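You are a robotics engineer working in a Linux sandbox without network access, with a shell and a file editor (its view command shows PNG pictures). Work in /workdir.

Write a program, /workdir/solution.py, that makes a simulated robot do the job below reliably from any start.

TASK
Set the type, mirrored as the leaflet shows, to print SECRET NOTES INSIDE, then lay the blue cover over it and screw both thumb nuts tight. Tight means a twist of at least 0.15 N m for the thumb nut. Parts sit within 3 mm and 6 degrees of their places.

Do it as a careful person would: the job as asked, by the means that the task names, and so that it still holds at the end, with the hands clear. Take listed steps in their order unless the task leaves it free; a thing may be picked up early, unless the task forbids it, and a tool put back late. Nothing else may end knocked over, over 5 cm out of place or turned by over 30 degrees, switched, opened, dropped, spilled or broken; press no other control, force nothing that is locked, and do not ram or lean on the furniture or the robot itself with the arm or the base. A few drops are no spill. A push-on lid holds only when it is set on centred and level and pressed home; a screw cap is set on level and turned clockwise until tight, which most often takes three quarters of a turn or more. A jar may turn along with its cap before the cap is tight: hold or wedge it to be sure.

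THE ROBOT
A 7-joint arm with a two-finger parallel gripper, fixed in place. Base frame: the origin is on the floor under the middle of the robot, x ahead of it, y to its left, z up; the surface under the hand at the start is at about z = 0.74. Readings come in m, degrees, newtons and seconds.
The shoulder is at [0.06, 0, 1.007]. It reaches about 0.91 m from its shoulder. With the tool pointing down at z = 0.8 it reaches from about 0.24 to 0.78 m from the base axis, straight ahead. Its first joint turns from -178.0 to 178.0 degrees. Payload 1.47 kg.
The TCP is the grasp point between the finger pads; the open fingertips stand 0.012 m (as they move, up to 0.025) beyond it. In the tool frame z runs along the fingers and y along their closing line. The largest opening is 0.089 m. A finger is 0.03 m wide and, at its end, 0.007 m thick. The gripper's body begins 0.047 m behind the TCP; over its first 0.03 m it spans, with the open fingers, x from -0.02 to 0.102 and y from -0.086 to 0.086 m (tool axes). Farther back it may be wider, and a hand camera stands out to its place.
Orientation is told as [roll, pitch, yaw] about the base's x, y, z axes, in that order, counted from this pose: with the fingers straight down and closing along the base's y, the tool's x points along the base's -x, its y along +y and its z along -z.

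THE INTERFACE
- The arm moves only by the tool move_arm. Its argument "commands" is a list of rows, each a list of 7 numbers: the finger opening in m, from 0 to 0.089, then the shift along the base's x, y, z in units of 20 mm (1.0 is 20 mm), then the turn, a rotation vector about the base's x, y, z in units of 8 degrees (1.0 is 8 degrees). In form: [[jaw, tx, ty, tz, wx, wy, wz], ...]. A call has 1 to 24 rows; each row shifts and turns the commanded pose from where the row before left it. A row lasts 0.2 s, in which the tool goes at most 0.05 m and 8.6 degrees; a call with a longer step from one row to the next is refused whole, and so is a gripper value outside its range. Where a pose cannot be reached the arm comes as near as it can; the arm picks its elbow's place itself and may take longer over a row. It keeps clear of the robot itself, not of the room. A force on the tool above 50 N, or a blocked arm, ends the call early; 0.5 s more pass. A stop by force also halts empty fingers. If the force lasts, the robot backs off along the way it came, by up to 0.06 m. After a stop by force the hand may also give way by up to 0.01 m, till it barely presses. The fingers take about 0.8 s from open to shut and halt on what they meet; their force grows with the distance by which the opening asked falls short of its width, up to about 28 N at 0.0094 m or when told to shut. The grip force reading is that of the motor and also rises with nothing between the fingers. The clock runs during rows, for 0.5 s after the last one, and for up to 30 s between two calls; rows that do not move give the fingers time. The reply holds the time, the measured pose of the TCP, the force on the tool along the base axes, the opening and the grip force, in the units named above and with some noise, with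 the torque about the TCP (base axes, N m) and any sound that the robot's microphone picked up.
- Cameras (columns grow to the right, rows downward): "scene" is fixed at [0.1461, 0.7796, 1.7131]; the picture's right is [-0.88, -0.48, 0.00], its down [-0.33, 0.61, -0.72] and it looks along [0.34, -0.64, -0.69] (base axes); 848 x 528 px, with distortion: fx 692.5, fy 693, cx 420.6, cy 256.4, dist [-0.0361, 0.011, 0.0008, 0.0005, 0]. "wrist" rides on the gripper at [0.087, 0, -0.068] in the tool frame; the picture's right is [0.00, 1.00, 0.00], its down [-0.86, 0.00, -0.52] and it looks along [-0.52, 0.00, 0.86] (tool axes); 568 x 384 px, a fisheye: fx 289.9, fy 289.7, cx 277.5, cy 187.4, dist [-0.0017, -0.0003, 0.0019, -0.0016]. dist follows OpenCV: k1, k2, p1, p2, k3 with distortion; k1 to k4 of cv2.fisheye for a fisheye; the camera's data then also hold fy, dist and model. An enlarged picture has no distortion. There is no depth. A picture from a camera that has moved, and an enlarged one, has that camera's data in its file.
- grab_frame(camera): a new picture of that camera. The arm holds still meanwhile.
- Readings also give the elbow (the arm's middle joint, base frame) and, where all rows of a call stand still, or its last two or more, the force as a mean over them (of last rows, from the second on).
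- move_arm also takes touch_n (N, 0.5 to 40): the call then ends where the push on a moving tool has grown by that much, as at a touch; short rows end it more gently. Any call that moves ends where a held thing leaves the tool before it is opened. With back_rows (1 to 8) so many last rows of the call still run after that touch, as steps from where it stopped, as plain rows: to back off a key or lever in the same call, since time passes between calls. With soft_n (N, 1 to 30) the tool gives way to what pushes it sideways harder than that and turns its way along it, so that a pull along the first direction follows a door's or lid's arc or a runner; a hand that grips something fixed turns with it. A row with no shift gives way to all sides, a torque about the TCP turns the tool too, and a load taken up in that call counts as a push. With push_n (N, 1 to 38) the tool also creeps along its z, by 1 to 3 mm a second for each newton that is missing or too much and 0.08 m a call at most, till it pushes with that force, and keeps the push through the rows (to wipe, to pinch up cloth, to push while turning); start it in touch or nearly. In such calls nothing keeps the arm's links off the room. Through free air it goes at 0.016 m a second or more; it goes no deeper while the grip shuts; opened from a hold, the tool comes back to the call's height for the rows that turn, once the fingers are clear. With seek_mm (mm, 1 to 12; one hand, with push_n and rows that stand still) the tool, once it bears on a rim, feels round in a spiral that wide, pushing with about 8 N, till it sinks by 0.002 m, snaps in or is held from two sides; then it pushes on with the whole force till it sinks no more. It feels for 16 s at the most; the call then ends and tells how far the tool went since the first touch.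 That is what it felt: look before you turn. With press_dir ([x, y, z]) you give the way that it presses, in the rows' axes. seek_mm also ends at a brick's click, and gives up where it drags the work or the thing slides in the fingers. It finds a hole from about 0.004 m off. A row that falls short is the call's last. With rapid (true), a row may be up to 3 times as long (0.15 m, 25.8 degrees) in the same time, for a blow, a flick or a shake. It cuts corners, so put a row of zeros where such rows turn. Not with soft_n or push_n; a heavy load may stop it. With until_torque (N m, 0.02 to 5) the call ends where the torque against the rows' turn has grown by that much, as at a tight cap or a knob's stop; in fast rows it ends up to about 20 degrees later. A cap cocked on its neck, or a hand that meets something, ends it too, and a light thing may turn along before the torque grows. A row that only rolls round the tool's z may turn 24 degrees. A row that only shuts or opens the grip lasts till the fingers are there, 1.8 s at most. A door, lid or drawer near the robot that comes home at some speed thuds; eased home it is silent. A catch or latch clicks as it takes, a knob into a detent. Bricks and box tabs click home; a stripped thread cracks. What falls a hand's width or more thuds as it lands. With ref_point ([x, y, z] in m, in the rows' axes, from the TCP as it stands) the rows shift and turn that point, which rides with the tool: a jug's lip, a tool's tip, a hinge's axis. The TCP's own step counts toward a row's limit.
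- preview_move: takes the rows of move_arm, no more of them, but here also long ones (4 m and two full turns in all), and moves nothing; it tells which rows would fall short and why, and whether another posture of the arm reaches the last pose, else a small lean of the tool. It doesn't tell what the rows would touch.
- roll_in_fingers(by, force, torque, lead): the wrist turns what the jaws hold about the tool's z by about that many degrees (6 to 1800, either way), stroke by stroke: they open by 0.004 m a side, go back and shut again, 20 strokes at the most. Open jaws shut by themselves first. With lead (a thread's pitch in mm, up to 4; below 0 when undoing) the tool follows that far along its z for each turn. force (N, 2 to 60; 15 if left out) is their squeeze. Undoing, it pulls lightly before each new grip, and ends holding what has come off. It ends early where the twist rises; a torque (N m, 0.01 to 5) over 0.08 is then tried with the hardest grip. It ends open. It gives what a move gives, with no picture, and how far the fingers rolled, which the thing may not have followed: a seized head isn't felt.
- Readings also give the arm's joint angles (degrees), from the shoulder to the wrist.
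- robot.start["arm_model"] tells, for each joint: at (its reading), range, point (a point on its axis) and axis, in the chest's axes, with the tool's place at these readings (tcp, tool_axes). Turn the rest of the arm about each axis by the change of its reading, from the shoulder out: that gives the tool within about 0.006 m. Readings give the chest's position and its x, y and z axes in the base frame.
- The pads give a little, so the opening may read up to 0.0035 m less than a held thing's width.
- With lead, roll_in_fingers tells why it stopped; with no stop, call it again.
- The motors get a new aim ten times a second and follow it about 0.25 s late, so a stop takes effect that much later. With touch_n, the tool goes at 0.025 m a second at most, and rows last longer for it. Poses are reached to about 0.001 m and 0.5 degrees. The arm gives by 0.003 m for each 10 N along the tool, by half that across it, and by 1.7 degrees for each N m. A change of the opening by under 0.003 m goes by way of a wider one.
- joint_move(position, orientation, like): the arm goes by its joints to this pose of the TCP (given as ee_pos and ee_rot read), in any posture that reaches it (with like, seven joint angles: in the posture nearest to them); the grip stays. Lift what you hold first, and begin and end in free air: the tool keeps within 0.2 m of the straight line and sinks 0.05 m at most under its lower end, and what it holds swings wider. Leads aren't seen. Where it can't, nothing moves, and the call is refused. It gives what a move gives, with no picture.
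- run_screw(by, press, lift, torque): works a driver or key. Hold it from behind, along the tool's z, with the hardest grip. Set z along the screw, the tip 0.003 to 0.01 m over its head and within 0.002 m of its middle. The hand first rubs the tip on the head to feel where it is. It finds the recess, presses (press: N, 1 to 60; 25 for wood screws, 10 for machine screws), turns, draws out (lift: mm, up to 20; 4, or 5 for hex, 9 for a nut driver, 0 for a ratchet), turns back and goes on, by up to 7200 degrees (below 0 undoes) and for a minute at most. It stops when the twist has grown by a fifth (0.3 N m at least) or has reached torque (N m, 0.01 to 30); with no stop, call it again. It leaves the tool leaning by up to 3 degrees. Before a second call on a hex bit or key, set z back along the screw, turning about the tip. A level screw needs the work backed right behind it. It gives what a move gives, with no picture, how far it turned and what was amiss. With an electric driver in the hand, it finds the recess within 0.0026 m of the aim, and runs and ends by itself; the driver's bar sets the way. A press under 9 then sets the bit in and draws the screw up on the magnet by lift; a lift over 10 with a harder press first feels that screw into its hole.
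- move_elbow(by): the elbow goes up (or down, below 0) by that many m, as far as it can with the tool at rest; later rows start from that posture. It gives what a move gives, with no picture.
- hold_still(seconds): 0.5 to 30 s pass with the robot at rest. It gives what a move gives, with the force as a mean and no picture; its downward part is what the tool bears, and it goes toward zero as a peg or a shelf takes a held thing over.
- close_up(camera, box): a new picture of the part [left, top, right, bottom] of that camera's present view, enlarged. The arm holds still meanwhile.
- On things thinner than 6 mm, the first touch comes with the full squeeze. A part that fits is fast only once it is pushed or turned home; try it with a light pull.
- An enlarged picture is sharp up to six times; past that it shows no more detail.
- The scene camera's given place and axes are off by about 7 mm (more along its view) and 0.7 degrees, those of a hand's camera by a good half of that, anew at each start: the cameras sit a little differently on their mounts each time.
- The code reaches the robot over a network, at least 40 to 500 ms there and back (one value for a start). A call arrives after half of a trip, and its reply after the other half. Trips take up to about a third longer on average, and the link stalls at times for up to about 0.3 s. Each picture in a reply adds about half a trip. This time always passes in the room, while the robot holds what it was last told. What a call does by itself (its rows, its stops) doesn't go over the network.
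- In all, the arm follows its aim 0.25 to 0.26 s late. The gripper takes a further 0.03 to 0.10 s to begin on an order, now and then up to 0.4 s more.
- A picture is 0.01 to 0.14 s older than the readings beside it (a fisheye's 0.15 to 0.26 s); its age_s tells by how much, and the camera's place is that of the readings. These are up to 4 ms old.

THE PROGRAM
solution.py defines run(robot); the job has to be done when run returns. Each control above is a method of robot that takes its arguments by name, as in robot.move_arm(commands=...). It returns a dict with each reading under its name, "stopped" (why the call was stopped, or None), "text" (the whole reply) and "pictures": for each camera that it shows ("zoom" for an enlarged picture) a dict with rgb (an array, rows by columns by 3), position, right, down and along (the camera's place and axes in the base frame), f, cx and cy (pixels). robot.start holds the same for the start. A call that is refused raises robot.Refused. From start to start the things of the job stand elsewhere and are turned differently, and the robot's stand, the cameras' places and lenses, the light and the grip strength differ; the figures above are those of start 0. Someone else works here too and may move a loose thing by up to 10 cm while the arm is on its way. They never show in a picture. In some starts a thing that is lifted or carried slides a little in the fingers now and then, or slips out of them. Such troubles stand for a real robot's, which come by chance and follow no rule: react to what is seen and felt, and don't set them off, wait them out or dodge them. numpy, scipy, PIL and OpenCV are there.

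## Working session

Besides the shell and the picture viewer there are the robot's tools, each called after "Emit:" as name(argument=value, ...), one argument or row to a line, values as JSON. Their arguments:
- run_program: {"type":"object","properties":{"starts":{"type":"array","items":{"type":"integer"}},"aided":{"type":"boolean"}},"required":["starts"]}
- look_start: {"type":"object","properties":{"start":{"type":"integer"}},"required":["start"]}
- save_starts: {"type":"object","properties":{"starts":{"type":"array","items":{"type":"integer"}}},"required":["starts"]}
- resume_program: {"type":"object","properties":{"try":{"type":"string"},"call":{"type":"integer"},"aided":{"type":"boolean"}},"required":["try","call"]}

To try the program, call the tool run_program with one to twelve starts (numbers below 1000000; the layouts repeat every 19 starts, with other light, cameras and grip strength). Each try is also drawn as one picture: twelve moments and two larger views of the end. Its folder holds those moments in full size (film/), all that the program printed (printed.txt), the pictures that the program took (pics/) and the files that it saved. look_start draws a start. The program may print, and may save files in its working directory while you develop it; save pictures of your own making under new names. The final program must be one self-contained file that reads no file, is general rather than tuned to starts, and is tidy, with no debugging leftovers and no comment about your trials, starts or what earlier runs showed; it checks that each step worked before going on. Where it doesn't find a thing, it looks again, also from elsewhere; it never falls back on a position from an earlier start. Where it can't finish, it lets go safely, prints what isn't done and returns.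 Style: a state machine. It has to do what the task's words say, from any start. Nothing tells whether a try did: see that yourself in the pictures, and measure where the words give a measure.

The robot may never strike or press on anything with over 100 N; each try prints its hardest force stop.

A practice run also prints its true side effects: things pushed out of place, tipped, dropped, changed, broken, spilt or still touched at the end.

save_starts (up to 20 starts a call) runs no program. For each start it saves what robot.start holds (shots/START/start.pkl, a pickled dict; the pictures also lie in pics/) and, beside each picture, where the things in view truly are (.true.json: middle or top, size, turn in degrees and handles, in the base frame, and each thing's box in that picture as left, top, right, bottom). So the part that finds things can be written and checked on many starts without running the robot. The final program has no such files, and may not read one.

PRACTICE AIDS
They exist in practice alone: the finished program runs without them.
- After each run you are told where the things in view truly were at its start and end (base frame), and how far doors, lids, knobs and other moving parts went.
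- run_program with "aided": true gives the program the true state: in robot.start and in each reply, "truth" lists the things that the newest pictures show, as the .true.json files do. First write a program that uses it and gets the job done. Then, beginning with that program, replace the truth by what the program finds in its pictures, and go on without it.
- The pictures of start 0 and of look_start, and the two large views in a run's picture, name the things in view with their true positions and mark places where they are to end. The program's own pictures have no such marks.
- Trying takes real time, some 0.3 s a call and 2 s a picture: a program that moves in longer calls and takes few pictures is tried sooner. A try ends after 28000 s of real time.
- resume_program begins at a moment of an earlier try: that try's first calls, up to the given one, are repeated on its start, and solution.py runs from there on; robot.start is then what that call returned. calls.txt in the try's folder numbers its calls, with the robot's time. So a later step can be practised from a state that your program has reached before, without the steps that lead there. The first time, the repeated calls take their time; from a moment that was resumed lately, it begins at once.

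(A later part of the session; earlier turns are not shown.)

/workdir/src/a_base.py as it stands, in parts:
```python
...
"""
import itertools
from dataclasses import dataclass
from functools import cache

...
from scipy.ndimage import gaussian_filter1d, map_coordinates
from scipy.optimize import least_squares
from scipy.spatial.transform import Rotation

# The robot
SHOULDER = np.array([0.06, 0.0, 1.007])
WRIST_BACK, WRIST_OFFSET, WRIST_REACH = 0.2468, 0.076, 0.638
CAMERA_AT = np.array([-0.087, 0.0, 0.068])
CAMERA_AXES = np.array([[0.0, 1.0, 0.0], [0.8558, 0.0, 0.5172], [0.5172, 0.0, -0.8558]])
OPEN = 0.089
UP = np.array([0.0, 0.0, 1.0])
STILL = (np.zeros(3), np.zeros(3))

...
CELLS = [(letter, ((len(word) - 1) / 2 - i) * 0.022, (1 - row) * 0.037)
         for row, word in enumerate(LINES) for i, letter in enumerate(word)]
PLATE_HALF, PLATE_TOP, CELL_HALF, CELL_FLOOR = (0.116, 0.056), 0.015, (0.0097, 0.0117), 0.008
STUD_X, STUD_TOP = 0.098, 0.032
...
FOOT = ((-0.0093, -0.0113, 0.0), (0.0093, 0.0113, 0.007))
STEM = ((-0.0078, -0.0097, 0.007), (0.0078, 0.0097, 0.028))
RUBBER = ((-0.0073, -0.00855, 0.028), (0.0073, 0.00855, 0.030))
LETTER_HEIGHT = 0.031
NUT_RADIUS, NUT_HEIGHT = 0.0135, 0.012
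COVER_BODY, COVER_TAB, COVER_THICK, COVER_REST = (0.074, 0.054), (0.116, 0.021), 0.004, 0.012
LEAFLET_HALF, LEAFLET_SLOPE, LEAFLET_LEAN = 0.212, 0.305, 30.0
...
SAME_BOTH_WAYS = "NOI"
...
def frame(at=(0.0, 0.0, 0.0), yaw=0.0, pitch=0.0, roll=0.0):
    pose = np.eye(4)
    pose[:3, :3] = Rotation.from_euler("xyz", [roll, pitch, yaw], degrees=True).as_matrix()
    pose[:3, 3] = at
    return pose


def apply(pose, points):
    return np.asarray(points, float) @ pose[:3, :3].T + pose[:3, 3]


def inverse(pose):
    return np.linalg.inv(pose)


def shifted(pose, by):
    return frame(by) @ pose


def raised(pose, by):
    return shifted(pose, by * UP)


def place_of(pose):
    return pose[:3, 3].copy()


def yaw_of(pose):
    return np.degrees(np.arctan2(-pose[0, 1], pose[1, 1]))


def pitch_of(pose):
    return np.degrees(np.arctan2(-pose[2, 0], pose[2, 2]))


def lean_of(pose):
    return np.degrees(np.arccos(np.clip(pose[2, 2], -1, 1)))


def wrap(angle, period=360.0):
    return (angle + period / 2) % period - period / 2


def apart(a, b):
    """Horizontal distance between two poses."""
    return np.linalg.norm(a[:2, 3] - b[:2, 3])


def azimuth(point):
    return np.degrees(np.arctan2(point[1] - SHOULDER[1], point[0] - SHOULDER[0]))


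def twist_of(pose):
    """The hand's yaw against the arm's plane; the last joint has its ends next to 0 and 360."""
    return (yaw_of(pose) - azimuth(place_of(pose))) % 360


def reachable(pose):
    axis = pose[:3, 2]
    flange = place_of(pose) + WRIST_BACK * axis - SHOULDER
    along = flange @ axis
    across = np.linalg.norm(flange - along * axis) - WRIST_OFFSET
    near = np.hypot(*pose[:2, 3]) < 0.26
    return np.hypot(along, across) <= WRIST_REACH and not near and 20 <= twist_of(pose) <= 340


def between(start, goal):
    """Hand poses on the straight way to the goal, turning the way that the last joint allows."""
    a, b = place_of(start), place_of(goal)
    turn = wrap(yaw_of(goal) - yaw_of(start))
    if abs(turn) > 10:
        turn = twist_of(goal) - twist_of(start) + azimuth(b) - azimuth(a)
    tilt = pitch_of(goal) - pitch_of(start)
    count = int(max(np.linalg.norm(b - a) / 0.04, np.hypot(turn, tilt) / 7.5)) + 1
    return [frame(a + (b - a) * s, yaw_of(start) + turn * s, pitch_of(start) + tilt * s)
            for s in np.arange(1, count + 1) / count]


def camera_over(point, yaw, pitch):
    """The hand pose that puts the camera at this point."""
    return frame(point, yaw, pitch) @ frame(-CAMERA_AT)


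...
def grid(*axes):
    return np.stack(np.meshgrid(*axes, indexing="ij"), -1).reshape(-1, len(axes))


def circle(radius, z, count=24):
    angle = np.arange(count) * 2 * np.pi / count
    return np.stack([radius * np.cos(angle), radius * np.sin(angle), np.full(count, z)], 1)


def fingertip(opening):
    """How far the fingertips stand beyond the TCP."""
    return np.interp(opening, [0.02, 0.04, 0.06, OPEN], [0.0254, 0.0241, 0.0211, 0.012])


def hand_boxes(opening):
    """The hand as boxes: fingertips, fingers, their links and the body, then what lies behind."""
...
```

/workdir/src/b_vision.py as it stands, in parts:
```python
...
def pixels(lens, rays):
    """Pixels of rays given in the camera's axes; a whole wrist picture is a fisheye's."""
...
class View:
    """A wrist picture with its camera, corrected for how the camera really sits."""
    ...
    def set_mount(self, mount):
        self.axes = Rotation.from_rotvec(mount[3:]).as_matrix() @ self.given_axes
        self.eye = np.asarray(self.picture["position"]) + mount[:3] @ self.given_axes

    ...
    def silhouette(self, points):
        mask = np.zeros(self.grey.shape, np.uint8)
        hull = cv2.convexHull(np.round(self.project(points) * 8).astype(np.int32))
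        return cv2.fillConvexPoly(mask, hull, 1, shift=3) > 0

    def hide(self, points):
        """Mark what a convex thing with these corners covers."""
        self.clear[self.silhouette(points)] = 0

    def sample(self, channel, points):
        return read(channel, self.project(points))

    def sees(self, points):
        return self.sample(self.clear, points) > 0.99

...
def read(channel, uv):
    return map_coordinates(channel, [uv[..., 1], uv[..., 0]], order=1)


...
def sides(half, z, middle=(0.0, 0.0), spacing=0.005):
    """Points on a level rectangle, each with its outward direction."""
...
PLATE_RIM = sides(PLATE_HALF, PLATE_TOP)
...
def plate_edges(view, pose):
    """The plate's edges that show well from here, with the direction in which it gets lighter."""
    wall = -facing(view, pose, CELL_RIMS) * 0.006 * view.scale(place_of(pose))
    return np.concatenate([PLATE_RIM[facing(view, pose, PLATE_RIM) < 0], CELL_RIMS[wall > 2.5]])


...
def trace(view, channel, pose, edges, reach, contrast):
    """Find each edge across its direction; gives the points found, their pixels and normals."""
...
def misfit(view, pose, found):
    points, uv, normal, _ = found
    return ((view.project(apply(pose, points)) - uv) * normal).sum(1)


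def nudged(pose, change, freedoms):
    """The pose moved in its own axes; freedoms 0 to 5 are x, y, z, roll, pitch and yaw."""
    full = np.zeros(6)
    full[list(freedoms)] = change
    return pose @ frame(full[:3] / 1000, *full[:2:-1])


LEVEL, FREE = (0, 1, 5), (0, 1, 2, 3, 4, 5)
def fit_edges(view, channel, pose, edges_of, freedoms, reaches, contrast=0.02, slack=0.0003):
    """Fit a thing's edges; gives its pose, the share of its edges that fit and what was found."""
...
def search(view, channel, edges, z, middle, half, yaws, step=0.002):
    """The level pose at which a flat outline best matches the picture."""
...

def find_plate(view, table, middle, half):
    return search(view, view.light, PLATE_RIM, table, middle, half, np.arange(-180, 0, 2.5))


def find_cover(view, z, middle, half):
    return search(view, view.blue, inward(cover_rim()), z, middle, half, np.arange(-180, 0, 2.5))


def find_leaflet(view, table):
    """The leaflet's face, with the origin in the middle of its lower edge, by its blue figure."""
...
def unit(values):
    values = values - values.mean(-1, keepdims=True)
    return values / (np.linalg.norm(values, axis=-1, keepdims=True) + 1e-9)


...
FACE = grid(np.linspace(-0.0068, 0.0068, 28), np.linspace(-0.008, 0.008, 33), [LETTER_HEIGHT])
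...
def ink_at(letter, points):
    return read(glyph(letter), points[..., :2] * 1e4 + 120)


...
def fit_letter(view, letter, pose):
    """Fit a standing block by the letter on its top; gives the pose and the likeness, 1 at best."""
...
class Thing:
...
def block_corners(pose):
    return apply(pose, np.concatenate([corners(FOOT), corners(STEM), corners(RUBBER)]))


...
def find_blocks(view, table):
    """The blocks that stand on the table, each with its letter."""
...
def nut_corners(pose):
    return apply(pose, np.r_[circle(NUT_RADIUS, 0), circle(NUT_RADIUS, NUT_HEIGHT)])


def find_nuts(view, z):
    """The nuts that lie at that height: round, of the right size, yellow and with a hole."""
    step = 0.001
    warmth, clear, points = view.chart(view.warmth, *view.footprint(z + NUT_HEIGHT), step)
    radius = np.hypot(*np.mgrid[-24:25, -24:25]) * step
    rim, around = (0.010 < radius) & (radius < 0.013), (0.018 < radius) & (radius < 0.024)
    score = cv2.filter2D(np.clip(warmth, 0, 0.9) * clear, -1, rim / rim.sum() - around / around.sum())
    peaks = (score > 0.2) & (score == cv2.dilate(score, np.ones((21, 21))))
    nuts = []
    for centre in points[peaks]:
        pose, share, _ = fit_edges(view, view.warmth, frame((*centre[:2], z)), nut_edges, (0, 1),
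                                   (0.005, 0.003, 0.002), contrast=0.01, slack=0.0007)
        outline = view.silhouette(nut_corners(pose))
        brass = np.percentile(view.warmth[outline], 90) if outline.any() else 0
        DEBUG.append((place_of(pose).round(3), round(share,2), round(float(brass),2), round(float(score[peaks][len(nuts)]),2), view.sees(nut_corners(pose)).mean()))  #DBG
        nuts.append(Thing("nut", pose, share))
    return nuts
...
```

View /workdir/dev/m.png

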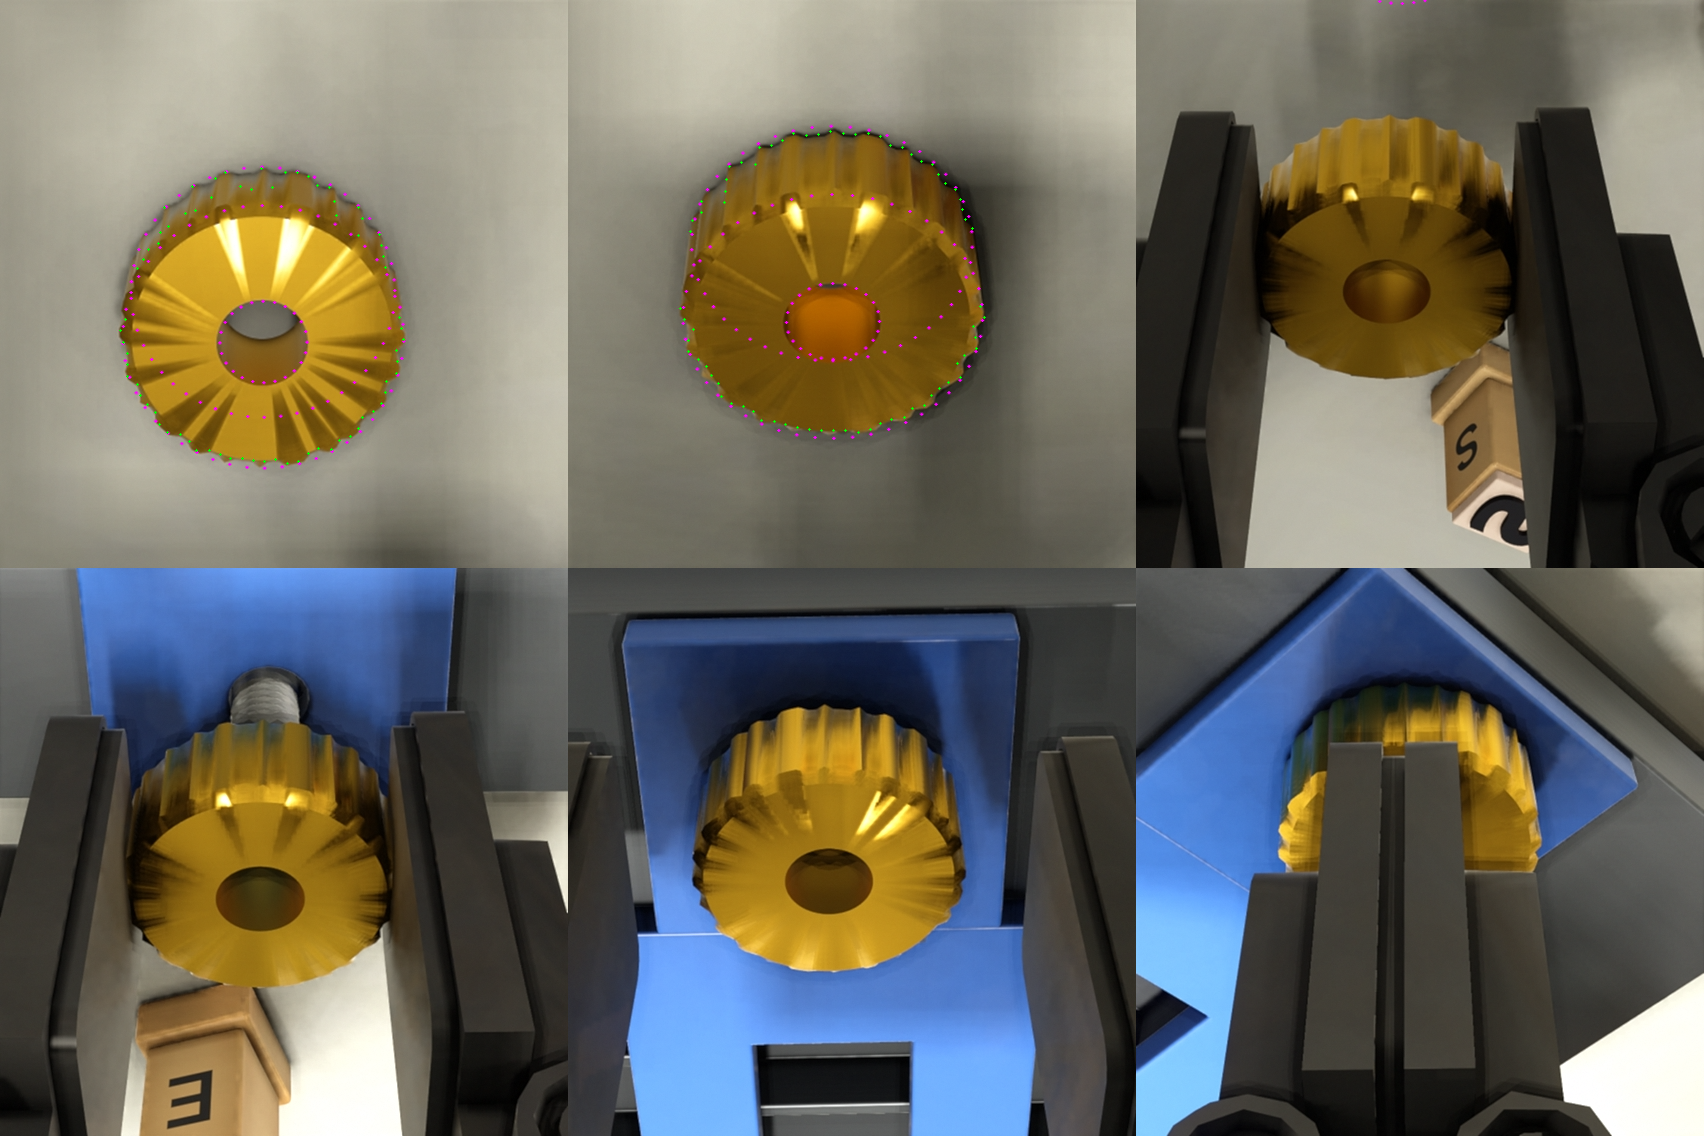

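```bash
cd /workdir; python3 - <<'E'
s=open('src/b_vision.py').read()
a=s.index('        outline = view.silhouette(nut_corners(pose))')
s=s[:a]+'''        if view.sees(nut_corners(pose)).all():
            brass = np.percentile(view.warmth[view.silhouette(nut_corners(pose))], 90)
            beside = view.sample(view.warmth, apply(pose, circle(0.027, NUT_HEIGHT / 2)))
            if (brass > 0.5 and share > 0.4 or share > 0.9) and np.mean(beside > 0.4) < 0.2:
                nuts.append(Thing("nut", pose, share))
    return nuts


def fit_held_block(view, letter, expected):
    """Where a block sits in the fingers, by its letter and the edges of its foot and rubber."""
    face = FACE[::3]
    paper = -unit(ink_at(letter, face))
    taps = np.linspace(-2, 2, 9)
    weights = taps * np.exp(-taps ** 2 / 2) / 2.3
    across = grid([0.0], np.linspace(-0.006, 0.006, 7), [0.0])

    def pose_of(x):
        middle = frame((0, 0, 0.02))
        return (frame(np.multiply(x[:3], 0.001)) @ expected @ middle @ frame(pitch=2 * x[3])
                @ inverse(middle))

    def parts(x, blur):
        pose = view.hand @ pose_of(x)
        lines = [corner + across + taps[:, None, None] * blur * np.array([0.7, 0, 0.7])
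                 for corner in (np.array([FOOT[0][0] + 0.0001, 0, 0.0001]),
                                np.array([RUBBER[0][0], 0, RUBBER[0][2]]))]
        foot, rubber = view.sample(view.warmth, apply(pose, lines)).mean(2) @ weights
        return unit(view.sample(view.grey, apply(pose, face))) @ paper, foot, -rubber

    def cost(x, blur):
        likeness, foot, rubber = parts(x, blur)
        return -likeness - foot - 0.5 * rubber

    def refine(start, free):
        def full(x):
            return np.where(free, x, start)
        for blur in (0.0006, 0.0002):
            start = full(minimize(lambda x: cost(full(x), blur), start, method="Nelder-Mead", options={
                "initial_simplex": start + np.r_[np.zeros((1, 4)), np.eye(4)] * blur * 1500,
                "xatol": 0.02, "fatol": 1e-4}).x)
        return start

    first = min(grid(np.arange(-6, 6.1, 0.75), [0.0], [0.0], [0.0]), key=lambda x: cost(x, 0.0006))
    best = refine(first, [True, True, False, False])
    free = refine(best, [True] * 4)
    if parts(free, 0.0002)[0] < 0.85 or parts(free, 0.0002)[1] < 0.15:
        trials = grid(np.arange(-9, 9.1, 1.5), [0.0], np.arange(-12, 6.1, 1.5), np.arange(-15, 16, 3))
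        free = min((refine(x, [True] * 4) for x in sorted(trials, key=lambda x: cost(x, 0.001))[:3]),
                   key=lambda x: cost(x, 0.0002))
    log("held", best.round(2), np.round(parts(best, 0.0002), 3), free.round(2), np.round(parts(free, 0.0002), 3))  #DBG
    if cost(free, 0.0002) < cost(best, 0.0002) - 0.06:
        best = free
    likeness, foot, _ = parts(best, 0.0002)
    return pose_of(best) if likeness > 0.75 and foot > 0.08 else None


def calibrate(views, plate, mount):
    """Fit how the camera sits and where the plate lies to pictures from several sides."""
    found = []
    for view in views:
        pose, _ = find_plate(view, plate[2, 3], place_of(plate), 0.16, yaw_of(plate), 8)
        found.append(fit_edges(view, view.light, pose, plate_edges, FREE, (0.004, 0.003, 0.002))[2])

    def residuals(x):
        for view in views:
            view.set_mount(x[:6] / 1000)
        pose = nudged(plate, x[6:], (0, 1, 2, 5))
        return np.concatenate([misfit(view, pose, edges) for view, edges in zip(views, found)])

    x = np.r_[mount * 1000, np.zeros(4)]
    for scale, reach in ((5.0, 0.003), (1.0, 0.002), (0.4, 0.0015), (0.4, 0.0015)):
        x = least_squares(lambda x: np.r_[residuals(x), 0.02 * x], x, loss="cauchy", f_scale=scale).x
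        residuals(x)
        pose = nudged(plate, x[6:], (0, 1, 2, 5))
        found = [trace(view, view.light, pose, plate_edges(view, pose), reach, 0.02) for view in views]
    shares = [(abs(misfit(view, pose, edges)) < 0.7).sum() / max(edges[3], 60)
              for view, edges in zip(views, found)]
    log("calibration", x.round(2), np.round(shares, 2), [e[3] for e in found], place_of(pose).round(5), yaw_of(pose))  #DBG
    return x[:6] / 1000, pose, min(shares)


'''
s=s.replace('''def find_plate(view, table, middle, half):
    return search(view, view.light, PLATE_RIM, table, middle, half, np.arange(-180, 0, 2.5))''','''def find_plate(view, table, middle, half, yaw=-90.0, spread=90):
    yaws = yaw + np.arange(-spread, spread + 1, 2)
    return search(view, view.light, PLATE_RIM, table, middle, half, yaws)''')
open('src/b_vision.py','w').write(s)

s=open('src/a_base.py').read()
s=s.replace('from scipy.optimize import least_squares','from scipy.optimize import least_squares, minimize').replace('import itertools\n','import itertools\nfrom collections import Counter\n')
s=s.replace('''# The robot
''','''import time  #DBG
_LOG = []  #DBG
def log(*a):  #DBG
    line = ' '.join(str(np.round(x, 4).tolist()) if isinstance(x, (np.ndarray, float, np.floating)) else str(x) for x in a)  #DBG
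    if _LOG: _LOG[0].write(line + '\\n'); _LOG[0].flush()  #DBG
    else: print(line)  #DBG
# The robot
''')
open('src/a_base.py','w').write(s)
E
cat > src/c_arm.py <<'E'
# ---------------------------------------------------------------- the arm

class Arm:
    """Moves and pictures; every move is counted from the pose that was last measured."""

    def __init__(self, robot):
        self.robot = robot
        self.lens = robot.start["pictures"]["wrist"]
        self.mount = np.zeros(6)
        self.white = np.ones(3, np.float32)
        self.jaw = OPEN
        self.calls = 0  #DBG
        self.note(robot.start)

    def note(self, reply):
        self.reply = reply
        roll, pitch, yaw = reply["ee_rot"]
        self.pose = frame(reply["ee_pos"], yaw, pitch, roll)
        self.width = reply["width"]
        extra = [l for l in reply['text'].split('\n') if not l.startswith(('time', 'ee_', 'contact_f', 'ft_t', 'width', 'finger_f', 'joint', 'elbow', 'chest', 'mean force'))]  #DBG
        log('   #%d' % self.calls, 't', reply['time'], reply['ee_pos'], reply['ee_rot'], 'F', reply['contact_force'], 'Tz', reply['ft_torque'][2], 'w', reply['width'], 'q', [round(q) for q in reply['joint angles']], *extra); self.calls += 1  #DBG
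        return not reply["stopped"]

    def send(self, rows, **options):
        """Run rows of (shift, turn); False if they were stopped."""
        commands = [[float(x) for x in (self.jaw, *np.divide(shift, 0.02), *np.divide(turn, 8.0))]
                    for shift, turn in rows]
        return all(self.note(self.robot.move_arm(commands=commands[i:i + 24], **options))
                   for i in range(0, len(commands), 24))

    def follow(self, poses, rest=0, **options):
        rows = [step_from(a, b) for a, b in zip([self.pose] + poses, poses)]
        return self.send(rows + [STILL] * rest, **options)

    def go(self, goal, rest=0, **options):
        return self.follow(between(self.pose, goal), rest, **options)

    def feel(self, goal, force=5.0, stride=0.005, rest=0):
        """Go slowly and stop at a touch; False if something was touched."""
        return self.follow(between(self.pose, goal, stride), rest, touch_n=force)

    def settle(self, goal, tolerance=0.0003, tries=4):
        """Work off the little that the joints leave of a move."""
        for _ in range(tries):
            shift, turn = step_from(self.pose, goal)
            if np.hypot(*shift[:2]) < tolerance and abs(shift[2]) < 0.001 and abs(turn).max() < 0.4:
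                break
            if np.linalg.norm(shift) > 0.01 or abs(turn).max() > 4:
                break
            self.send([(0.7 * shift, 0.7 * turn)])

    def jump(self, goal):
        """Go by the joints, into the posture with the elbow up."""
        like = [azimuth(place_of(goal)), 20, 0, 100, 0, 70, 180 - twist_of(goal)]
        return self.note(self.robot.joint_move(
            position=[float(x) for x in place_of(goal)],
            orientation=[0.0, float(pitch_of(goal)), float(yaw_of(goal))],
            like=[float(x) for x in like]))

    def mind_elbow(self):
        if abs(self.reply["joint angles"][2]) > 50 and self.reply["joint angles"][1] > 20:
            self.note(self.robot.move_elbow(by=0.2))

    def grip(self, jaw):
        self.jaw = jaw
        self.send([STILL])
        return self.width

    def look(self, point=None, half=142):
        """A whole wrist picture, or an enlarged one of half that many pixels around a point."""
        if point is None:
            picture = self.robot.grab_frame(camera="wrist")["pictures"]["wrist"]
        else:
            ray = CAMERA_AXES @ (apply(inverse(self.pose), point) - CAMERA_AT)
            size = np.array(self.lens["rgb"].shape[1::-1])
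            middle = np.clip(pixels(self.lens, ray), half, size - half)
            box = [int(x) for x in (*(middle - half), *(middle + half))]
            picture = self.robot.close_up(camera="wrist", box=box)["pictures"]["zoom"]
        log('   #%d picture' % self.calls, 'opening', self.width); self.calls += 1  #DBG
        return View(picture, self.pose, self.width, self.mount, self.white)


E
python3 - <<'E'
s=open('/workdir/src/a_base.py').read()
s=s.replace('def between(start, goal):','def step_from(a, b):\n    """The shift and the turn that lead from one pose to another."""\n    turn = Rotation.from_matrix(b[:3, :3] @ a[:3, :3].T).as_rotvec(degrees=True)\n    return place_of(b) - place_of(a), turn\n\n\ndef between(start, goal, stride=0.04):').replace('np.linalg.norm(b - a) / 0.04','np.linalg.norm(b - a) / stride')
open('/workdir/src/a_base.py','w').write(s)
E
cat > src/d_world.py <<'E'
# ---------------------------------------------------------------- what lies where, and how to take it

def solid(box, spacing=0.004):
    return grid(*[np.linspace(low, high, int((high - low) / spacing) + 2) for low, high in zip(*box)])


def slab(half, low, high, spacing=0.005):
    return solid(((-half[0], -half[1], low), (half[0], half[1], high)), spacing)


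BLOCK_SOLID = np.r_[solid(FOOT), solid((STEM[0], (*STEM[1][:2], LETTER_HEIGHT)))]
NUT_SOLID = np.concatenate([circle(r, z) for r in (0.007, NUT_RADIUS) for z in (0, 0.006, NUT_HEIGHT)])
PLATE_SOLID = np.concatenate([slab(PLATE_HALF, 0.008, PLATE_TOP), *(
    slab((0.004, 0.004), PLATE_TOP, STUD_TOP) + (x, 0, 0) for x in (STUD_X, -STUD_X))])
COVER_SOLID = np.r_[slab(COVER_BODY, 0, COVER_THICK), slab(COVER_TAB, 0, COVER_THICK)]
REST_SOLID = slab((0.06, 0.065), -0.008, 0)


def tent(leaflet):
    """Points of the leaflet's face and of the back that props it up."""
    face = apply(leaflet, grid(np.linspace(-LEAFLET_HALF, LEAFLET_HALF, 44),
                               np.linspace(0, LEAFLET_SLOPE, 32), [0.0]))
    away = frame(yaw=yaw_of_leaflet(leaflet))[:3, 1]
    ridge = LEAFLET_SLOPE * np.sin(np.radians(LEAFLET_LEAN))
    behind = ridge - (face - place_of(leaflet)) @ away
    return np.r_[face, face + 2 * behind[:, None] * away]


def yaw_of_leaflet(leaflet):
    return np.degrees(np.arctan2(leaflet[1, 0], leaflet[0, 0]))


def gap(hand, opening, points):
    """The least distance between the hand and these points."""
    local = apply(inverse(hand), points)
    local = local[(abs(local[:, :2]) < 0.15).all(1)]
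    boxes = hand_boxes(opening)
    outside = np.maximum(boxes[:, :1] - local, local - boxes[:, 1:]).clip(0)
    return np.linalg.norm(outside, axis=-1).min(initial=0.05)


@dataclass
class Grasp:
    """A hand pose, the opening on the way in, the width to expect, and whether the thing can go
    to its place like that or has to be put down and taken anew."""
    hand: np.ndarray
    opening: float
    width: float
    final: bool


def corner_grasp(pose, yaw, pitch, ahead, height, width):
    """The hand, pitched, with its lowest fingertip corner so far past the thing's axis."""
    side = -1 if pitch < 0 else 1
    return (frame(place_of(pose), yaw) @ frame((side * ahead, 0, height), pitch=pitch)
            @ frame((-side * 0.015, 0, fingertip(width))))


PITCHES = (0, 15, -15, 25, 35, 45, 55)


def block_grasps(block):
    """Ways to take a standing block, the better ones first."""
    for skew, lift in itertools.product((0, 15, -15), (0.0, 0.006)):
        for pitch, quarter in itertools.product(PITCHES, (0, 2, 1, 3)):
            width = 2 * STEM[1][1 - quarter % 2]
            hand = corner_grasp(block.pose, yaw_of(block.pose) + 90 * quarter + skew, pitch,
                                0.011 * (1 - abs(pitch) / 45), lift + (0.0105 if pitch else 0.0126), width)
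            right_way = quarter == 0 or quarter == 2 and block.kind in SAME_BOTH_WAYS
            yield Grasp(hand, width + (0.019 if skew else 0.014), width,
                        right_way and not (skew or lift or pitch))


def nut_grasps(nut):
    """Ways to take a nut that lies flat, the better ones first."""
    for pitch, twist in itertools.product(PITCHES, sorted(range(30, 331, 15), key=lambda t: abs(t - 200))):
        width = 2 * NUT_RADIUS
        hand = corner_grasp(nut.pose, azimuth(place_of(nut.pose)) + twist, pitch,
                            0.003 if pitch else 0.015, 0.002, width)
        yield Grasp(hand, 0.04, width, not pitch)


def cover_grasps(cover):
    """Ways to take the cover by a tab, with the camera above it, the better ones first."""
    for pitch, turn in itertools.product((0, 12, -12, 24), (0, 180)):
        tab = cover.pose @ frame(yaw=turn) @ frame((0.094, 0, 0))
        width = 2 * COVER_TAB[1]
        yield Grasp(corner_grasp(tab, yaw_of(tab), pitch, 0.015, -0.002 - 0.008 * np.sin(np.radians(abs(pitch))), width),
                    0.056, width, True)


class World:
    """What is known of the table."""

    def __init__(self):
        self.table = 0.74
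        self.plate = self.rest = None
        self.leaflet = np.zeros((0, 3))
        self.things = []
        self.ground = []
        self.set_cells = []

    def cell(self, index):
        return self.plate @ frame((*CELLS[index][1:], CELL_FLOOR))

    def stud(self, side):
        return self.plate @ frame((side * STUD_X, 0, 0))

    def loose(self, kind):
        return [thing for thing in self.things if thing.kind == kind]

    def forget(self, thing):
        self.things = [other for other in self.things if other is not thing]

    def learn(self, things):
        """Take note of things that were seen; they replace what was thought to be there."""
        for thing in things:
            self.things = [old for old in self.things if apart(old.pose, thing.pose) > 0.016
                           and not old.kind == thing.kind == "cover"] + [thing]
            self.ground.append(place_of(thing.pose)[:2])

    def obstacles(self, but=None):
        clouds = [self.leaflet, apply(self.plate, PLATE_SOLID)]
        clouds += [apply(self.cell(index), BLOCK_SOLID) for index in self.set_cells]
        shapes = {"nut": NUT_SOLID, "cover": COVER_SOLID}
        clouds += [apply(thing.pose, shapes.get(thing.kind, BLOCK_SOLID))
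                   for thing in self.things if thing is not but]
        if self.rest is not None and not (but and but.kind == "cover"):
            clouds.append(apply(self.rest, REST_SOLID))
        return np.concatenate(clouds)

    def has_room(self, hand, opening, obstacles, margin=0.003):
        """Whether the hand can come down to that pose and leave it again."""
        poses = [raised(hand, by) for by in (0, 0.02, APPROACH)]
        return (all(reachable(pose) for pose in poses)
                and all(gap(pose, opening, self.leaflet) > 0.008 for pose in poses)
                and all(gap(pose, opening, obstacles) > margin for pose in poses[:2]))

    def grasp_for(self, thing, margin=0.003):
        obstacles = self.obstacles(but=thing)
        ways = {"nut": nut_grasps, "cover": cover_grasps}.get(thing.kind, block_grasps)
        return next((grasp for grasp in ways(thing)
                     if self.has_room(grasp.hand, grasp.opening, obstacles, margin)), None)

    def free_places(self, near):
        """Places among the work, where there is table, that have room around them."""
        area = cv2.convexHull(np.float32(self.ground + list(apply(self.plate, PLATE_RIM[::9, 0])[:, :2])) * 1000)
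        spots = grid(np.arange(0.36, 0.75, 0.015), np.arange(-0.6, 0.6, 0.015))
        spots = spots[[cv2.pointPolygonTest(area, tuple(spot * 1000), True) > -10 for spot in spots]]
        room = cKDTree(self.obstacles()[:, :2]).query(spots)[0]
        cost = np.linalg.norm(spots - near[:2], axis=1) - 8 * np.minimum(room, 0.055)
        return [np.r_[spot, self.table] for spot in spots[np.argsort(cost)][room[np.argsort(cost)] > 0.025]]

    def parking(self, kind, hold, opening, near):
        """A hand pose that puts the held thing down where it can be taken the right way."""
        obstacles = self.obstacles()
        for spot in self.free_places(near):
            for twist in (180, 225, 135, 270, 90):
                pose = frame(spot, azimuth(spot) + twist)
                hand = pose @ inverse(hold)
                if 50 < twist_of(hand) < 310 and self.has_room(hand, opening, obstacles, 0.008):
                    again = self.grasp_for(Thing(kind, pose), 0.008)
                    if again and again.final and reachable(shifted(again.hand, 0.03 * spot * [1, 1, 0])):
                        return hand
        return None

    def route(self, start, goal, opening):
        """Hand poses from here to there, above the things and clear of the leaflet."""
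        lifted = raised(start, max(0, self.table + CARRY - start[2, 3]))
        hub = np.r_[0.52, np.clip((start[1, 3] + goal[1, 3]) / 2, -0.25, 0.25), max(lifted[2, 3], goal[2, 3])]
        hubs = [frame(hub, azimuth(hub) + twist_of(end), pitch_of(end)) for end in (start, goal)]
        for stops in ([], hubs[:1], hubs[1:], hubs):
            stops = [lifted, *stops, goal]
            poses = [pose for a, b in zip(stops, stops[1:]) for pose in between(a, b)]
            if all(reachable(pose, 0.008, 10) and gap(pose, opening, self.leaflet) > 0.008 for pose in poses[:-1]):
                break
        return (between(start, lifted) if lifted[2, 3] > start[2, 3] + 0.002 else []) + poses


E
python3 - <<'E'
s=open('/workdir/src/a_base.py').read()
s=s.replace('from scipy.spatial.transform','from scipy.spatial import cKDTree\nfrom scipy.spatial.transform')
s=s.replace('def reachable(pose):','def reachable(pose, spare=0.0, end=20):').replace('''    return np.hypot(along, across) <= WRIST_REACH and not near and 20 <= twist_of(pose) <= 340''','''    return (np.hypot(along, across) <= WRIST_REACH + spare and not near
            and end <= twist_of(pose) <= 360 - end)''')
s=s.replace('OPEN = 0.089\n','OPEN = 0.089\nCARRY, APPROACH = 0.095, 0.065\n')
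open('/workdir/src/a_base.py','w').write(s)
E
cat > src/e_job.py <<'E'
# ---------------------------------------------------------------- the job

class Stuck(Exception):
    """The job cannot go on."""


class Job:
    """The state machine: each state is a method that returns the next one."""

    def __init__(self, robot):
        self.arm, self.world = Arm(robot), World()
        self.tries = Counter()
        self.target = self.grasp = self.hold = None
        self.type_checked = self.covered = False
        self.tight = []

    def run(self):
        state = self.locate
        try:
            while state:
                log("STATE", state.__name__, round(time.time() - self.t0), self.target and (self.target.kind, place_of(self.target.pose).round(4).tolist(), round(yaw_of(self.target.pose))))  #DBG
                state = state()
        except (Stuck, self.arm.robot.Refused) as reason:
            self.give_up(reason)
    t0 = time.time()  #DBG

    def attempt(self, what, limit):
        """Count a try at the present step; gives how many came before it."""
        key = (what, len(self.world.set_cells), self.covered, len(self.tight))
        self.tries[key] += 1
        if self.tries[key] > limit:
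            raise Stuck(f"could not {what}")
        return self.tries[key] - 1

    # -- moving and looking

    def travel(self, goal, rest=1):
        return self.arm.follow(self.world.route(self.arm.pose, goal, max(self.arm.width, self.arm.jaw)), rest)

    def rise(self):
        pose = self.arm.pose
        goal = frame((*pose[:2, 3], max(pose[2, 3], self.world.table + CARRY)), yaw_of(pose), pitch_of(pose))
        return self.arm.go(goal, rest=1)

    def look_down(self, x, y, height=0.33, pitch=25, half=142):
        """A picture of the table around a place, or as near to it as the arm gets."""
        point = np.array([x, y, self.world.table + 0.02])
        pose = camera_over([x + 0.004 * (20 - pitch), y, self.world.table + height], 180, pitch)
        while ((not reachable(pose) or gap(pose, OPEN, self.world.leaflet) < 0.03)
               and np.hypot(*pose[:2, 3]) > 0.35):
            pose = shifted(pose, -0.02 * place_of(pose) * [1, 1, 0])
        self.travel(pose, rest=2)
        return self.arm.look(point, half)

    def hide_type(self, view):
        for index in self.world.set_cells:
            view.hide(block_corners(self.world.cell(index))[4:] + 0.007 * UP * (np.arange(20) < 4)[:, None])

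    def track_plate(self, view):
        """Bring the plate's pose up to date; False if it isn't where it was."""
        self.hide_type(view)
        pose, share, found = fit_edges(view, view.light, self.world.plate, plate_edges, LEVEL,
                                       (0.004, 0.002, 0.0012))
        log("plate", place_of(pose)[:2] * 1000, yaw_of(pose), "share", share, len(found[0]), found[3])  #DBG
        if share > 0.5:
            self.world.plate = pose
        return share > 0.5

    def refind_plate(self):
        """Look for the plate from above, around where it was."""
        world = self.world
        x, y, _ = place_of(world.plate)
        for dx, dy in ((0, 0), (-0.08, 0.1), (-0.08, -0.1)):
            view = self.look_down(x + dx, y + dy, pitch=40, half=190)
            view.hide(world.leaflet)
            pose, _ = find_plate(view, world.table, (x, y), 0.28, yaw_of(world.plate), 50)
            before, world.plate = world.plate, pose
            if self.track_plate(view):
                return
            world.plate = before
        raise Stuck("the plate is not to be seen")

    def notice(self, view):
        """Note the loose things in a picture."""
        world = self.world
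        things = find_blocks(view, world.table) + find_nuts(view, world.table)
        things = [thing for thing in things
                  if (abs(apply(inverse(world.plate), place_of(thing.pose))[:2]) > PLATE_HALF).any()]
        log("seen", [(t.kind, *place_of(t.pose)[:2].round(4).tolist(), round(yaw_of(t.pose), 1), round(float(t.score), 3)) for t in things])  #DBG
        world.learn(things)
        return things

    # -- states: getting to know the table

    def locate(self):
        """Find the leaflet, which is in the way, and the plate."""
        arm, world = self.arm, self.world
        side = (0.05, 0.25, -0.2, 0.05)[self.attempt("find the plate", 4)]
        arm.jump(camera_over([0.52, side, world.table + 0.44], 180, 55))
        arm.send([STILL] * 2)
        rgb = np.float32(arm.look().picture["rgb"][180:300, 120:450]).reshape(-1, 3) + 1
        arm.white = np.median(rgb / rgb.mean(1, keepdims=True), axis=0)
        view = arm.look()
        leaflet = find_leaflet(view, world.table)
        if leaflet is None:
            return self.locate
        world.leaflet = tent(leaflet)
        log("leaflet", place_of(leaflet), yaw_of_leaflet(leaflet), arm.white)  #DBG
        arm.go(camera_over([0.50, side, world.table + 0.46], 180, 31), rest=2)
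        view = arm.look()
        view.hide(world.leaflet[:len(world.leaflet) // 2])
        world.plate, score = find_plate(view, world.table, (0.56, side), 0.48)
        log("plate found", place_of(world.plate), yaw_of(world.plate), score)  #DBG
        return self.calibrate if score > 0.4 else self.locate

    def calibrate(self):
        """Learn from the plate how the camera sits on the hand, then measure the leaflet anew."""
        arm, world = self.arm, self.world
        middle = apply(world.plate, (0, 0, PLATE_TOP))
        views = []
        for yaw, pitch in ((90, -8), (90, 48), (180, 15), (270, 48), (270, -8)):
            sight = frame(yaw=yaw, pitch=pitch - 19)[:3, 2]
            self.travel(camera_over(middle + 0.24 * sight, yaw, pitch), rest=2)
            views.append(arm.look(middle, 160))
        mount, plate, share = calibrate(views, world.plate, arm.mount)
        if share < 0.4:
            return self.locate
        arm.mount, world.plate, world.table = mount, plate, plate[2, 3]
        x, y, _ = place_of(plate)
        self.travel(camera_over([x + 0.03, y, world.table + 0.38], 180, 58), rest=2)
        leaflet = find_leaflet(arm.look(), world.table)
        if leaflet is not None:
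            world.leaflet = tent(leaflet)
            log("leaflet", place_of(leaflet), yaw_of_leaflet(leaflet))  #DBG
        return self.survey

    def missing(self):
        """What is still needed and not known to lie anywhere."""
        needed = Counter(letter for index, (letter, _, _) in enumerate(CELLS)
                         if index not in self.world.set_cells)
        needed.update(["nut"] * (2 - len(self.tight)) + ["cover"] * (not self.covered))
        return needed - Counter(thing.kind for thing in self.world.things)

    def spot_cover(self, view, middle, half):
        world = self.world
        pose, score = find_cover(view, world.table + COVER_REST, middle, half)
        pose, share, _ = fit_edges(view, view.blue, pose, cover_edges, FREE, (0.005, 0.003, 0.0015), 0.01)
        log("cover", place_of(pose), yaw_of(pose), lean_of(pose), "score", score, share)  #DBG
        if score < 0.3 or share < 0.5:
            return None
        cover = Thing("cover", pose, share)
        world.learn([cover])
        world.rest = pose if world.rest is None else world.rest
        return cover

    def survey(self):
        """Look the table over, tile by tile, until all that is needed has been seen."""
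        world = self.world
        turn = self.attempt("find " + ", ".join(self.missing()), 4) if self.tries["surveyed"] else 0
        self.tries["surveyed"] += 1
        self.arm.jaw = OPEN
        world.things = []
        x, y, _ = place_of(world.plate)
        if not self.covered:
            self.spot_cover(self.look_down(x + 0.08, y, 0.36, 31, 190), (x + 0.08, y), 0.3)
        columns = y + (np.arange(4) - 1.5) * 0.25 if turn % 2 == 0 else y + (np.arange(5) - 2) * 0.25
        rows = ((0.76, 33), (0.57, 22), (0.38, 14)) if turn % 2 == 0 else ((0.82, 40), (0.66, 28), (0.48, 18), (0.32, 10))
        for number, (row, pitch) in enumerate(rows):
            for column in columns[::(-1) ** number]:
                if abs(column) < 0.66 and self.missing():
                    self.notice(self.look_down(row, column, 0.33 - 0.02 * turn, pitch))
        log("missing", dict(self.missing()))  #DBG
        return self.choose

    # -- states: taking things

    def next_cell(self):
        return min(set(range(len(CELLS))) - set(self.world.set_cells), default=None)

    def choose(self):
        """Pick the thing that comes next, and of several alike the one that is easiest to take."""
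        world = self.world
        if self.next_cell() is not None:
            kind = CELLS[self.next_cell()][0]
        elif not self.type_checked:
            return self.check_type
        elif not self.covered:
            kind = "cover"
        elif len(self.tight) < 2:
            kind = "nut"
        else:
            return self.finish
        for margin in (0.003, 0.0005):
            options = [(thing, world.grasp_for(thing, margin)) for thing in world.loose(kind)]
            options = [(thing, grasp) for thing, grasp in options if grasp]
            if options:
                self.target, self.grasp = min(options, key=lambda option: (
                    not option[1].final, apart(option[0].pose, world.plate)))
                self.margin = margin
                return self.fetch
        return self.survey

    def fetch(self):
        """Go above the thing, look at it closely and take it."""
        arm, world, kind = self.arm, self.world, self.target.kind
        self.attempt("take " + kind, 12)
        arm.mind_elbow()
        arm.jaw = self.grasp.opening
        above = raised(self.grasp.hand, APPROACH)
        self.travel(above, rest=2)
        world.forget(self.target)
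        if kind == "cover":
            seen = [self.spot_cover(arm.look(apply(above, (-0.06, 0, -0.085)), 170), place_of(self.target.pose), 0.16)]
        else:
            seen = self.notice(arm.look(place_of(self.target.pose) + 0.015 * UP, 80))
        seen = [thing for thing in seen if thing and thing.kind == kind and apart(thing.pose, self.target.pose) < 0.012]
        if not seen:
            return self.look_around
        self.target, self.grasp = seen[0], world.grasp_for(seen[0], self.margin)
        if not self.grasp:
            return self.choose
        shift, turn = step_from(above, raised(self.grasp.hand, APPROACH))
        if np.linalg.norm(shift) > 0.006 or np.linalg.norm(turn) > 6:
            return self.fetch
        log("grasp", place_of(self.grasp.hand), yaw_of(self.grasp.hand), pitch_of(self.grasp.hand), self.grasp.final)  #DBG
        if not arm.feel(raised(self.grasp.hand, 0.002)):
            self.rise()
            return self.look_around
        arm.settle(self.grasp.hand, 0.0005 if kind in ("nut", "cover") else 0.0012, 3)
        hold = inverse(arm.pose) @ self.target.pose
        width = arm.grip(0.0)
        if not -0.004 < width - self.grasp.width < (0.002 if self.grasp.final else 0.007):
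            arm.grip(self.grasp.opening)
            self.rise()
            return self.look_around
        self.hold = frame((hold[0, 3], 0, hold[2, 3]), pitch=-pitch_of(arm.pose)) @ frame(yaw=round(yaw_of(hold) / 90) * 90)
        if kind == "nut" or self.grasp.final:
            self.hold = frame((hold[0, 3], 0, hold[2, 3]), pitch=-pitch_of(arm.pose))
        world.forget(self.target)
        if not self.grasp.final:
            return self.park
        return {"cover": self.lay_cover, "nut": self.start_nut}.get(kind, self.set_block)

    def holding(self):
        return self.arm.width > self.grasp.width - 0.006

    def look_around(self):
        """The thing isn't as it was: look for it from higher up."""
        self.arm.jaw = OPEN
        x, y, _ = place_of(self.target.pose)
        view = self.look_down(x, y)
        if self.target.kind == "cover":
            self.spot_cover(self.arm.look((x, y, self.world.table), 190), (x, y), 0.3)
        self.notice(view)
        return self.choose

    def dropped(self):
        """The thing has left the fingers: look for it below."""
        log("DROPPED", self.target.kind)  #DBG
        self.target = Thing(self.target.kind, self.arm.pose)
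        self.hold = None
        self.rise()
        return self.look_around

    def park(self):
        """Put the held thing down where it can be taken the right way."""
        arm, world, kind = self.arm, self.world, self.target.kind
        self.attempt("put down " + kind, 8)
        hand = world.parking(kind, self.hold, self.grasp.opening, place_of(world.plate) * 0.3 + place_of(arm.pose) * 0.7)
        if hand is None:
            raise Stuck("there is no free place on the table")
        self.travel(raised(hand, APPROACH), rest=0)
        if self.holding():
            arm.feel(raised(hand, -0.006), 3.0, 0.004)
        if not self.holding():
            return self.dropped
        self.target = Thing(kind, frame((*place_of(hand @ self.hold)[:2], world.table), yaw_of(hand @ self.hold)))
        if arm.pose[2, 3] > hand[2, 3] + 0.012:
            world.things.append(Thing("something", self.target.pose))
            self.rise()
            return self.park
        arm.grip(self.grasp.opening)
        self.hold = None
        world.learn([self.target])
        self.rise()
        return self.choose

    # -- states: the type

    def set_block(self):
        """Stand the held block in its cell."""
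        arm, world, index = self.arm, self.world, self.next_cell()
        if self.attempt("set " + self.target.kind, 12) % 4 == 3:
            return self.park
        hover = world.cell(index) @ frame((-0.005, 0, 0.019)) @ inverse(self.hold)
        if arm.pose[2, 3] > hover[2, 3] + 0.01 or apart(arm.pose, hover) > 0.015:
            self.travel(raised(hover, 0.035), rest=0)
        clear = self.holding() and arm.feel(hover, 4.0, rest=1)
        if not self.holding():
            return self.dropped
        if not clear:
            self.rise()
            self.refind_plate()
            return self.set_block
        view = arm.look(apply(arm.pose @ self.hold, (-0.018, 0, 0)), 90)
        hold = fit_held_block(view, self.target.kind, self.hold)
        if hold is None or abs(pitch_of(hold)) > 20:
            return self.park
        self.hold = hold
        view.hide(block_corners(arm.pose @ hold))
        if not self.track_plate(view):
            self.rise()
            self.refind_plate()
            return self.set_block
        seated = world.cell(index) @ inverse(hold)
        if not self.insert(seated):
            return self.set_block if self.holding() else self.dropped
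        arm.grip(self.grasp.width + 0.006)
        self.rise()
        return self.check_block

    def insert(self, seated):
        """Lower the block to the floor of its cell, feeling for the cell if it meets the rim."""
        arm = self.arm
        ready = raised(seated, PLATE_TOP - CELL_FLOOR + 0.002)
        arm.feel(ready, 4.0)
        arm.settle(ready)
        log("aim error", (place_of(arm.pose) - place_of(ready)) * 1000)  #DBG
        drop = seated[2, 3] - 0.003 - arm.pose[2, 3]
        arm.send([(drop / 5 * UP, np.zeros(3))] * 5, touch_n=3.0)
        log("insert", (place_of(arm.pose) - place_of(seated)) * 1000)  #DBG
        if self.holding() and arm.pose[2, 3] > seated[2, 3] + 0.0015:
            arm.send([STILL] * 3, push_n=8.0, seek_mm=3.0, press_dir=[0.0, 0.0, -1.0])
            log("seek", (place_of(arm.pose) - place_of(seated)) * 1000)  #DBG
        if self.holding() and arm.pose[2, 3] < seated[2, 3] + 0.0015:
            return True
        arm.send([(0.007 * UP, np.zeros(3))] * 2)
        return False

    def stands_in_cell(self, view, index):
        cell = self.world.cell(index)
        pose, likeness = fit_letter(view, CELLS[index][0], cell)
        log("in cell", index, CELLS[index][0], apply(inverse(cell), place_of(pose))[:2] * 1000, wrap(yaw_of(pose) - yaw_of(cell)), likeness)  #DBG
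        return likeness > 0.85 and apart(pose, cell) < 0.0016 and abs(wrap(yaw_of(pose) - yaw_of(cell))) < 4

    def check_block(self):
        """See that the block stands in its cell."""
        index = self.next_cell()
        self.hold = None
        view = self.arm.look(apply(self.world.cell(index), (-0.015, 0, 0.01)), 100)
        self.world.set_cells.append(index)
        self.track_plate(view)
        if self.stands_in_cell(view, index):
            return self.choose
        self.world.set_cells.remove(index)
        raise Stuck("a block does not stand in its cell")

    def check_type(self):
        """Read the whole type once more before it is covered."""
        self.arm.jaw = OPEN
        x, y, _ = place_of(self.world.plate)
        view = self.look_down(x, y, 0.24, 25, 110)
        if not self.track_plate(view):
            self.refind_plate()
            self.attempt("read the type", 3)
            return self.check_type
        if not all([self.stands_in_cell(view, index) for index in range(len(CELLS))]):
            raise Stuck("the type is not right")
        self.type_checked = True
        return self.choose

E
cat > src/f_rest.py <<'E'
    def lay_cover(self):
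        raise Stuck("todo")

    def start_nut(self):
        raise Stuck("todo")

    def finish(self):
        return None

    def give_up(self, reason):
        print("Stopped:", reason)


def run(robot):
    _LOG.append(open('log.txt', 'w'))  #DBG
    Job(robot).run()
E
cat > dev/build.sh <<'E'
#!/bin/bash
cd /workdir; cat src/[a-z]_*.py $1 > solution.py; python3 -m py_compile solution.py && echo built
E
chmod +x dev/build.sh; dev/build.sh
```

```text
built
```

Emit:
run_program(
  starts=[0],
)

```text
start 0: the program ran to its end; ended at 331 s after 149 calls; force stops 0; side effects: none; picture: runs/010_start0/film.png
truly, at the start (base frame, m): type block middle [0.598, -0.277, 0.756], turned 78.0 degrees; type block middle [0.784, -0.298, 0.756], turned -27.0 degrees; type block middle [0.314, 0.116, 0.756], turned 59.0 degrees; type block middle [0.737, -0.199, 0.756], turned 88.0 degrees; type block middle [0.561, -0.201, 0.756], turned -162.0 degrees; type block middle [0.53, 0.168, 0.756], turned -27.0 degrees; type block middle [0.59, -0.415, 0.756], turned 105.0 degrees; type block middle [0.634, -0.183, 0.756], turned 121.0 degrees; type block middle [0.651, 0.155, 0.756], turned -9.0 degrees; type block middle [0.681, 0.26, 0.756], turned -79.0 degrees; type block middle [0.517, -0.286, 0.756], turned -123.0 degrees; type block middle [0.596, 0.161, 0.756], turned 16.0 degrees; type block middle [0.631, -0.325, 0.756], turned 61.0 degrees; type block middle [0.596, 0.338, 0.756], turned -25.0 degrees; type block middle [0.418, -0.056, 0.756], turned -143.0 degrees; type block middle [0.479, 0.176, 0.756], turned -101.0 degrees
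truly, at the end (base frame, m): type block middle [0.47, 0.0, 0.756], turned -166.0 degrees; type block middle [0.784, -0.298, 0.756], turned -27.0 degrees; type block middle [0.314, 0.116, 0.756], turned 59.0 degrees; type block middle [0.737, -0.199, 0.756], turned 88.0 degrees; type block middle [0.561, -0.201, 0.756], turned -162.0 degrees; type block middle [0.53, 0.168, 0.756], turned -27.0 degrees; type block middle [0.634, -0.183, 0.756], turned 121.0 degrees; type block middle [0.651, 0.155, 0.756], turned -9.0 degrees; type block middle [0.681, 0.26, 0.756], turned -79.0 degrees; type block middle [0.452, -0.12, 0.756], turned 163.0 degrees; type block middle [0.596, 0.161, 0.756], turned 16.0 degrees; type block middle [0.631, -0.325, 0.756], turned 61.0 degrees; type block middle [0.596, 0.338, 0.756], turned -25.0 degrees; type block middle [0.418, -0.056, 0.756], turned -143.0 degrees; type block middle [0.479, 0.176, 0.756], turned -101.0 degrees; type block middle [0.74, 0.304, 0.756], turned 161.0 degrees
Stopped: could not take S
```

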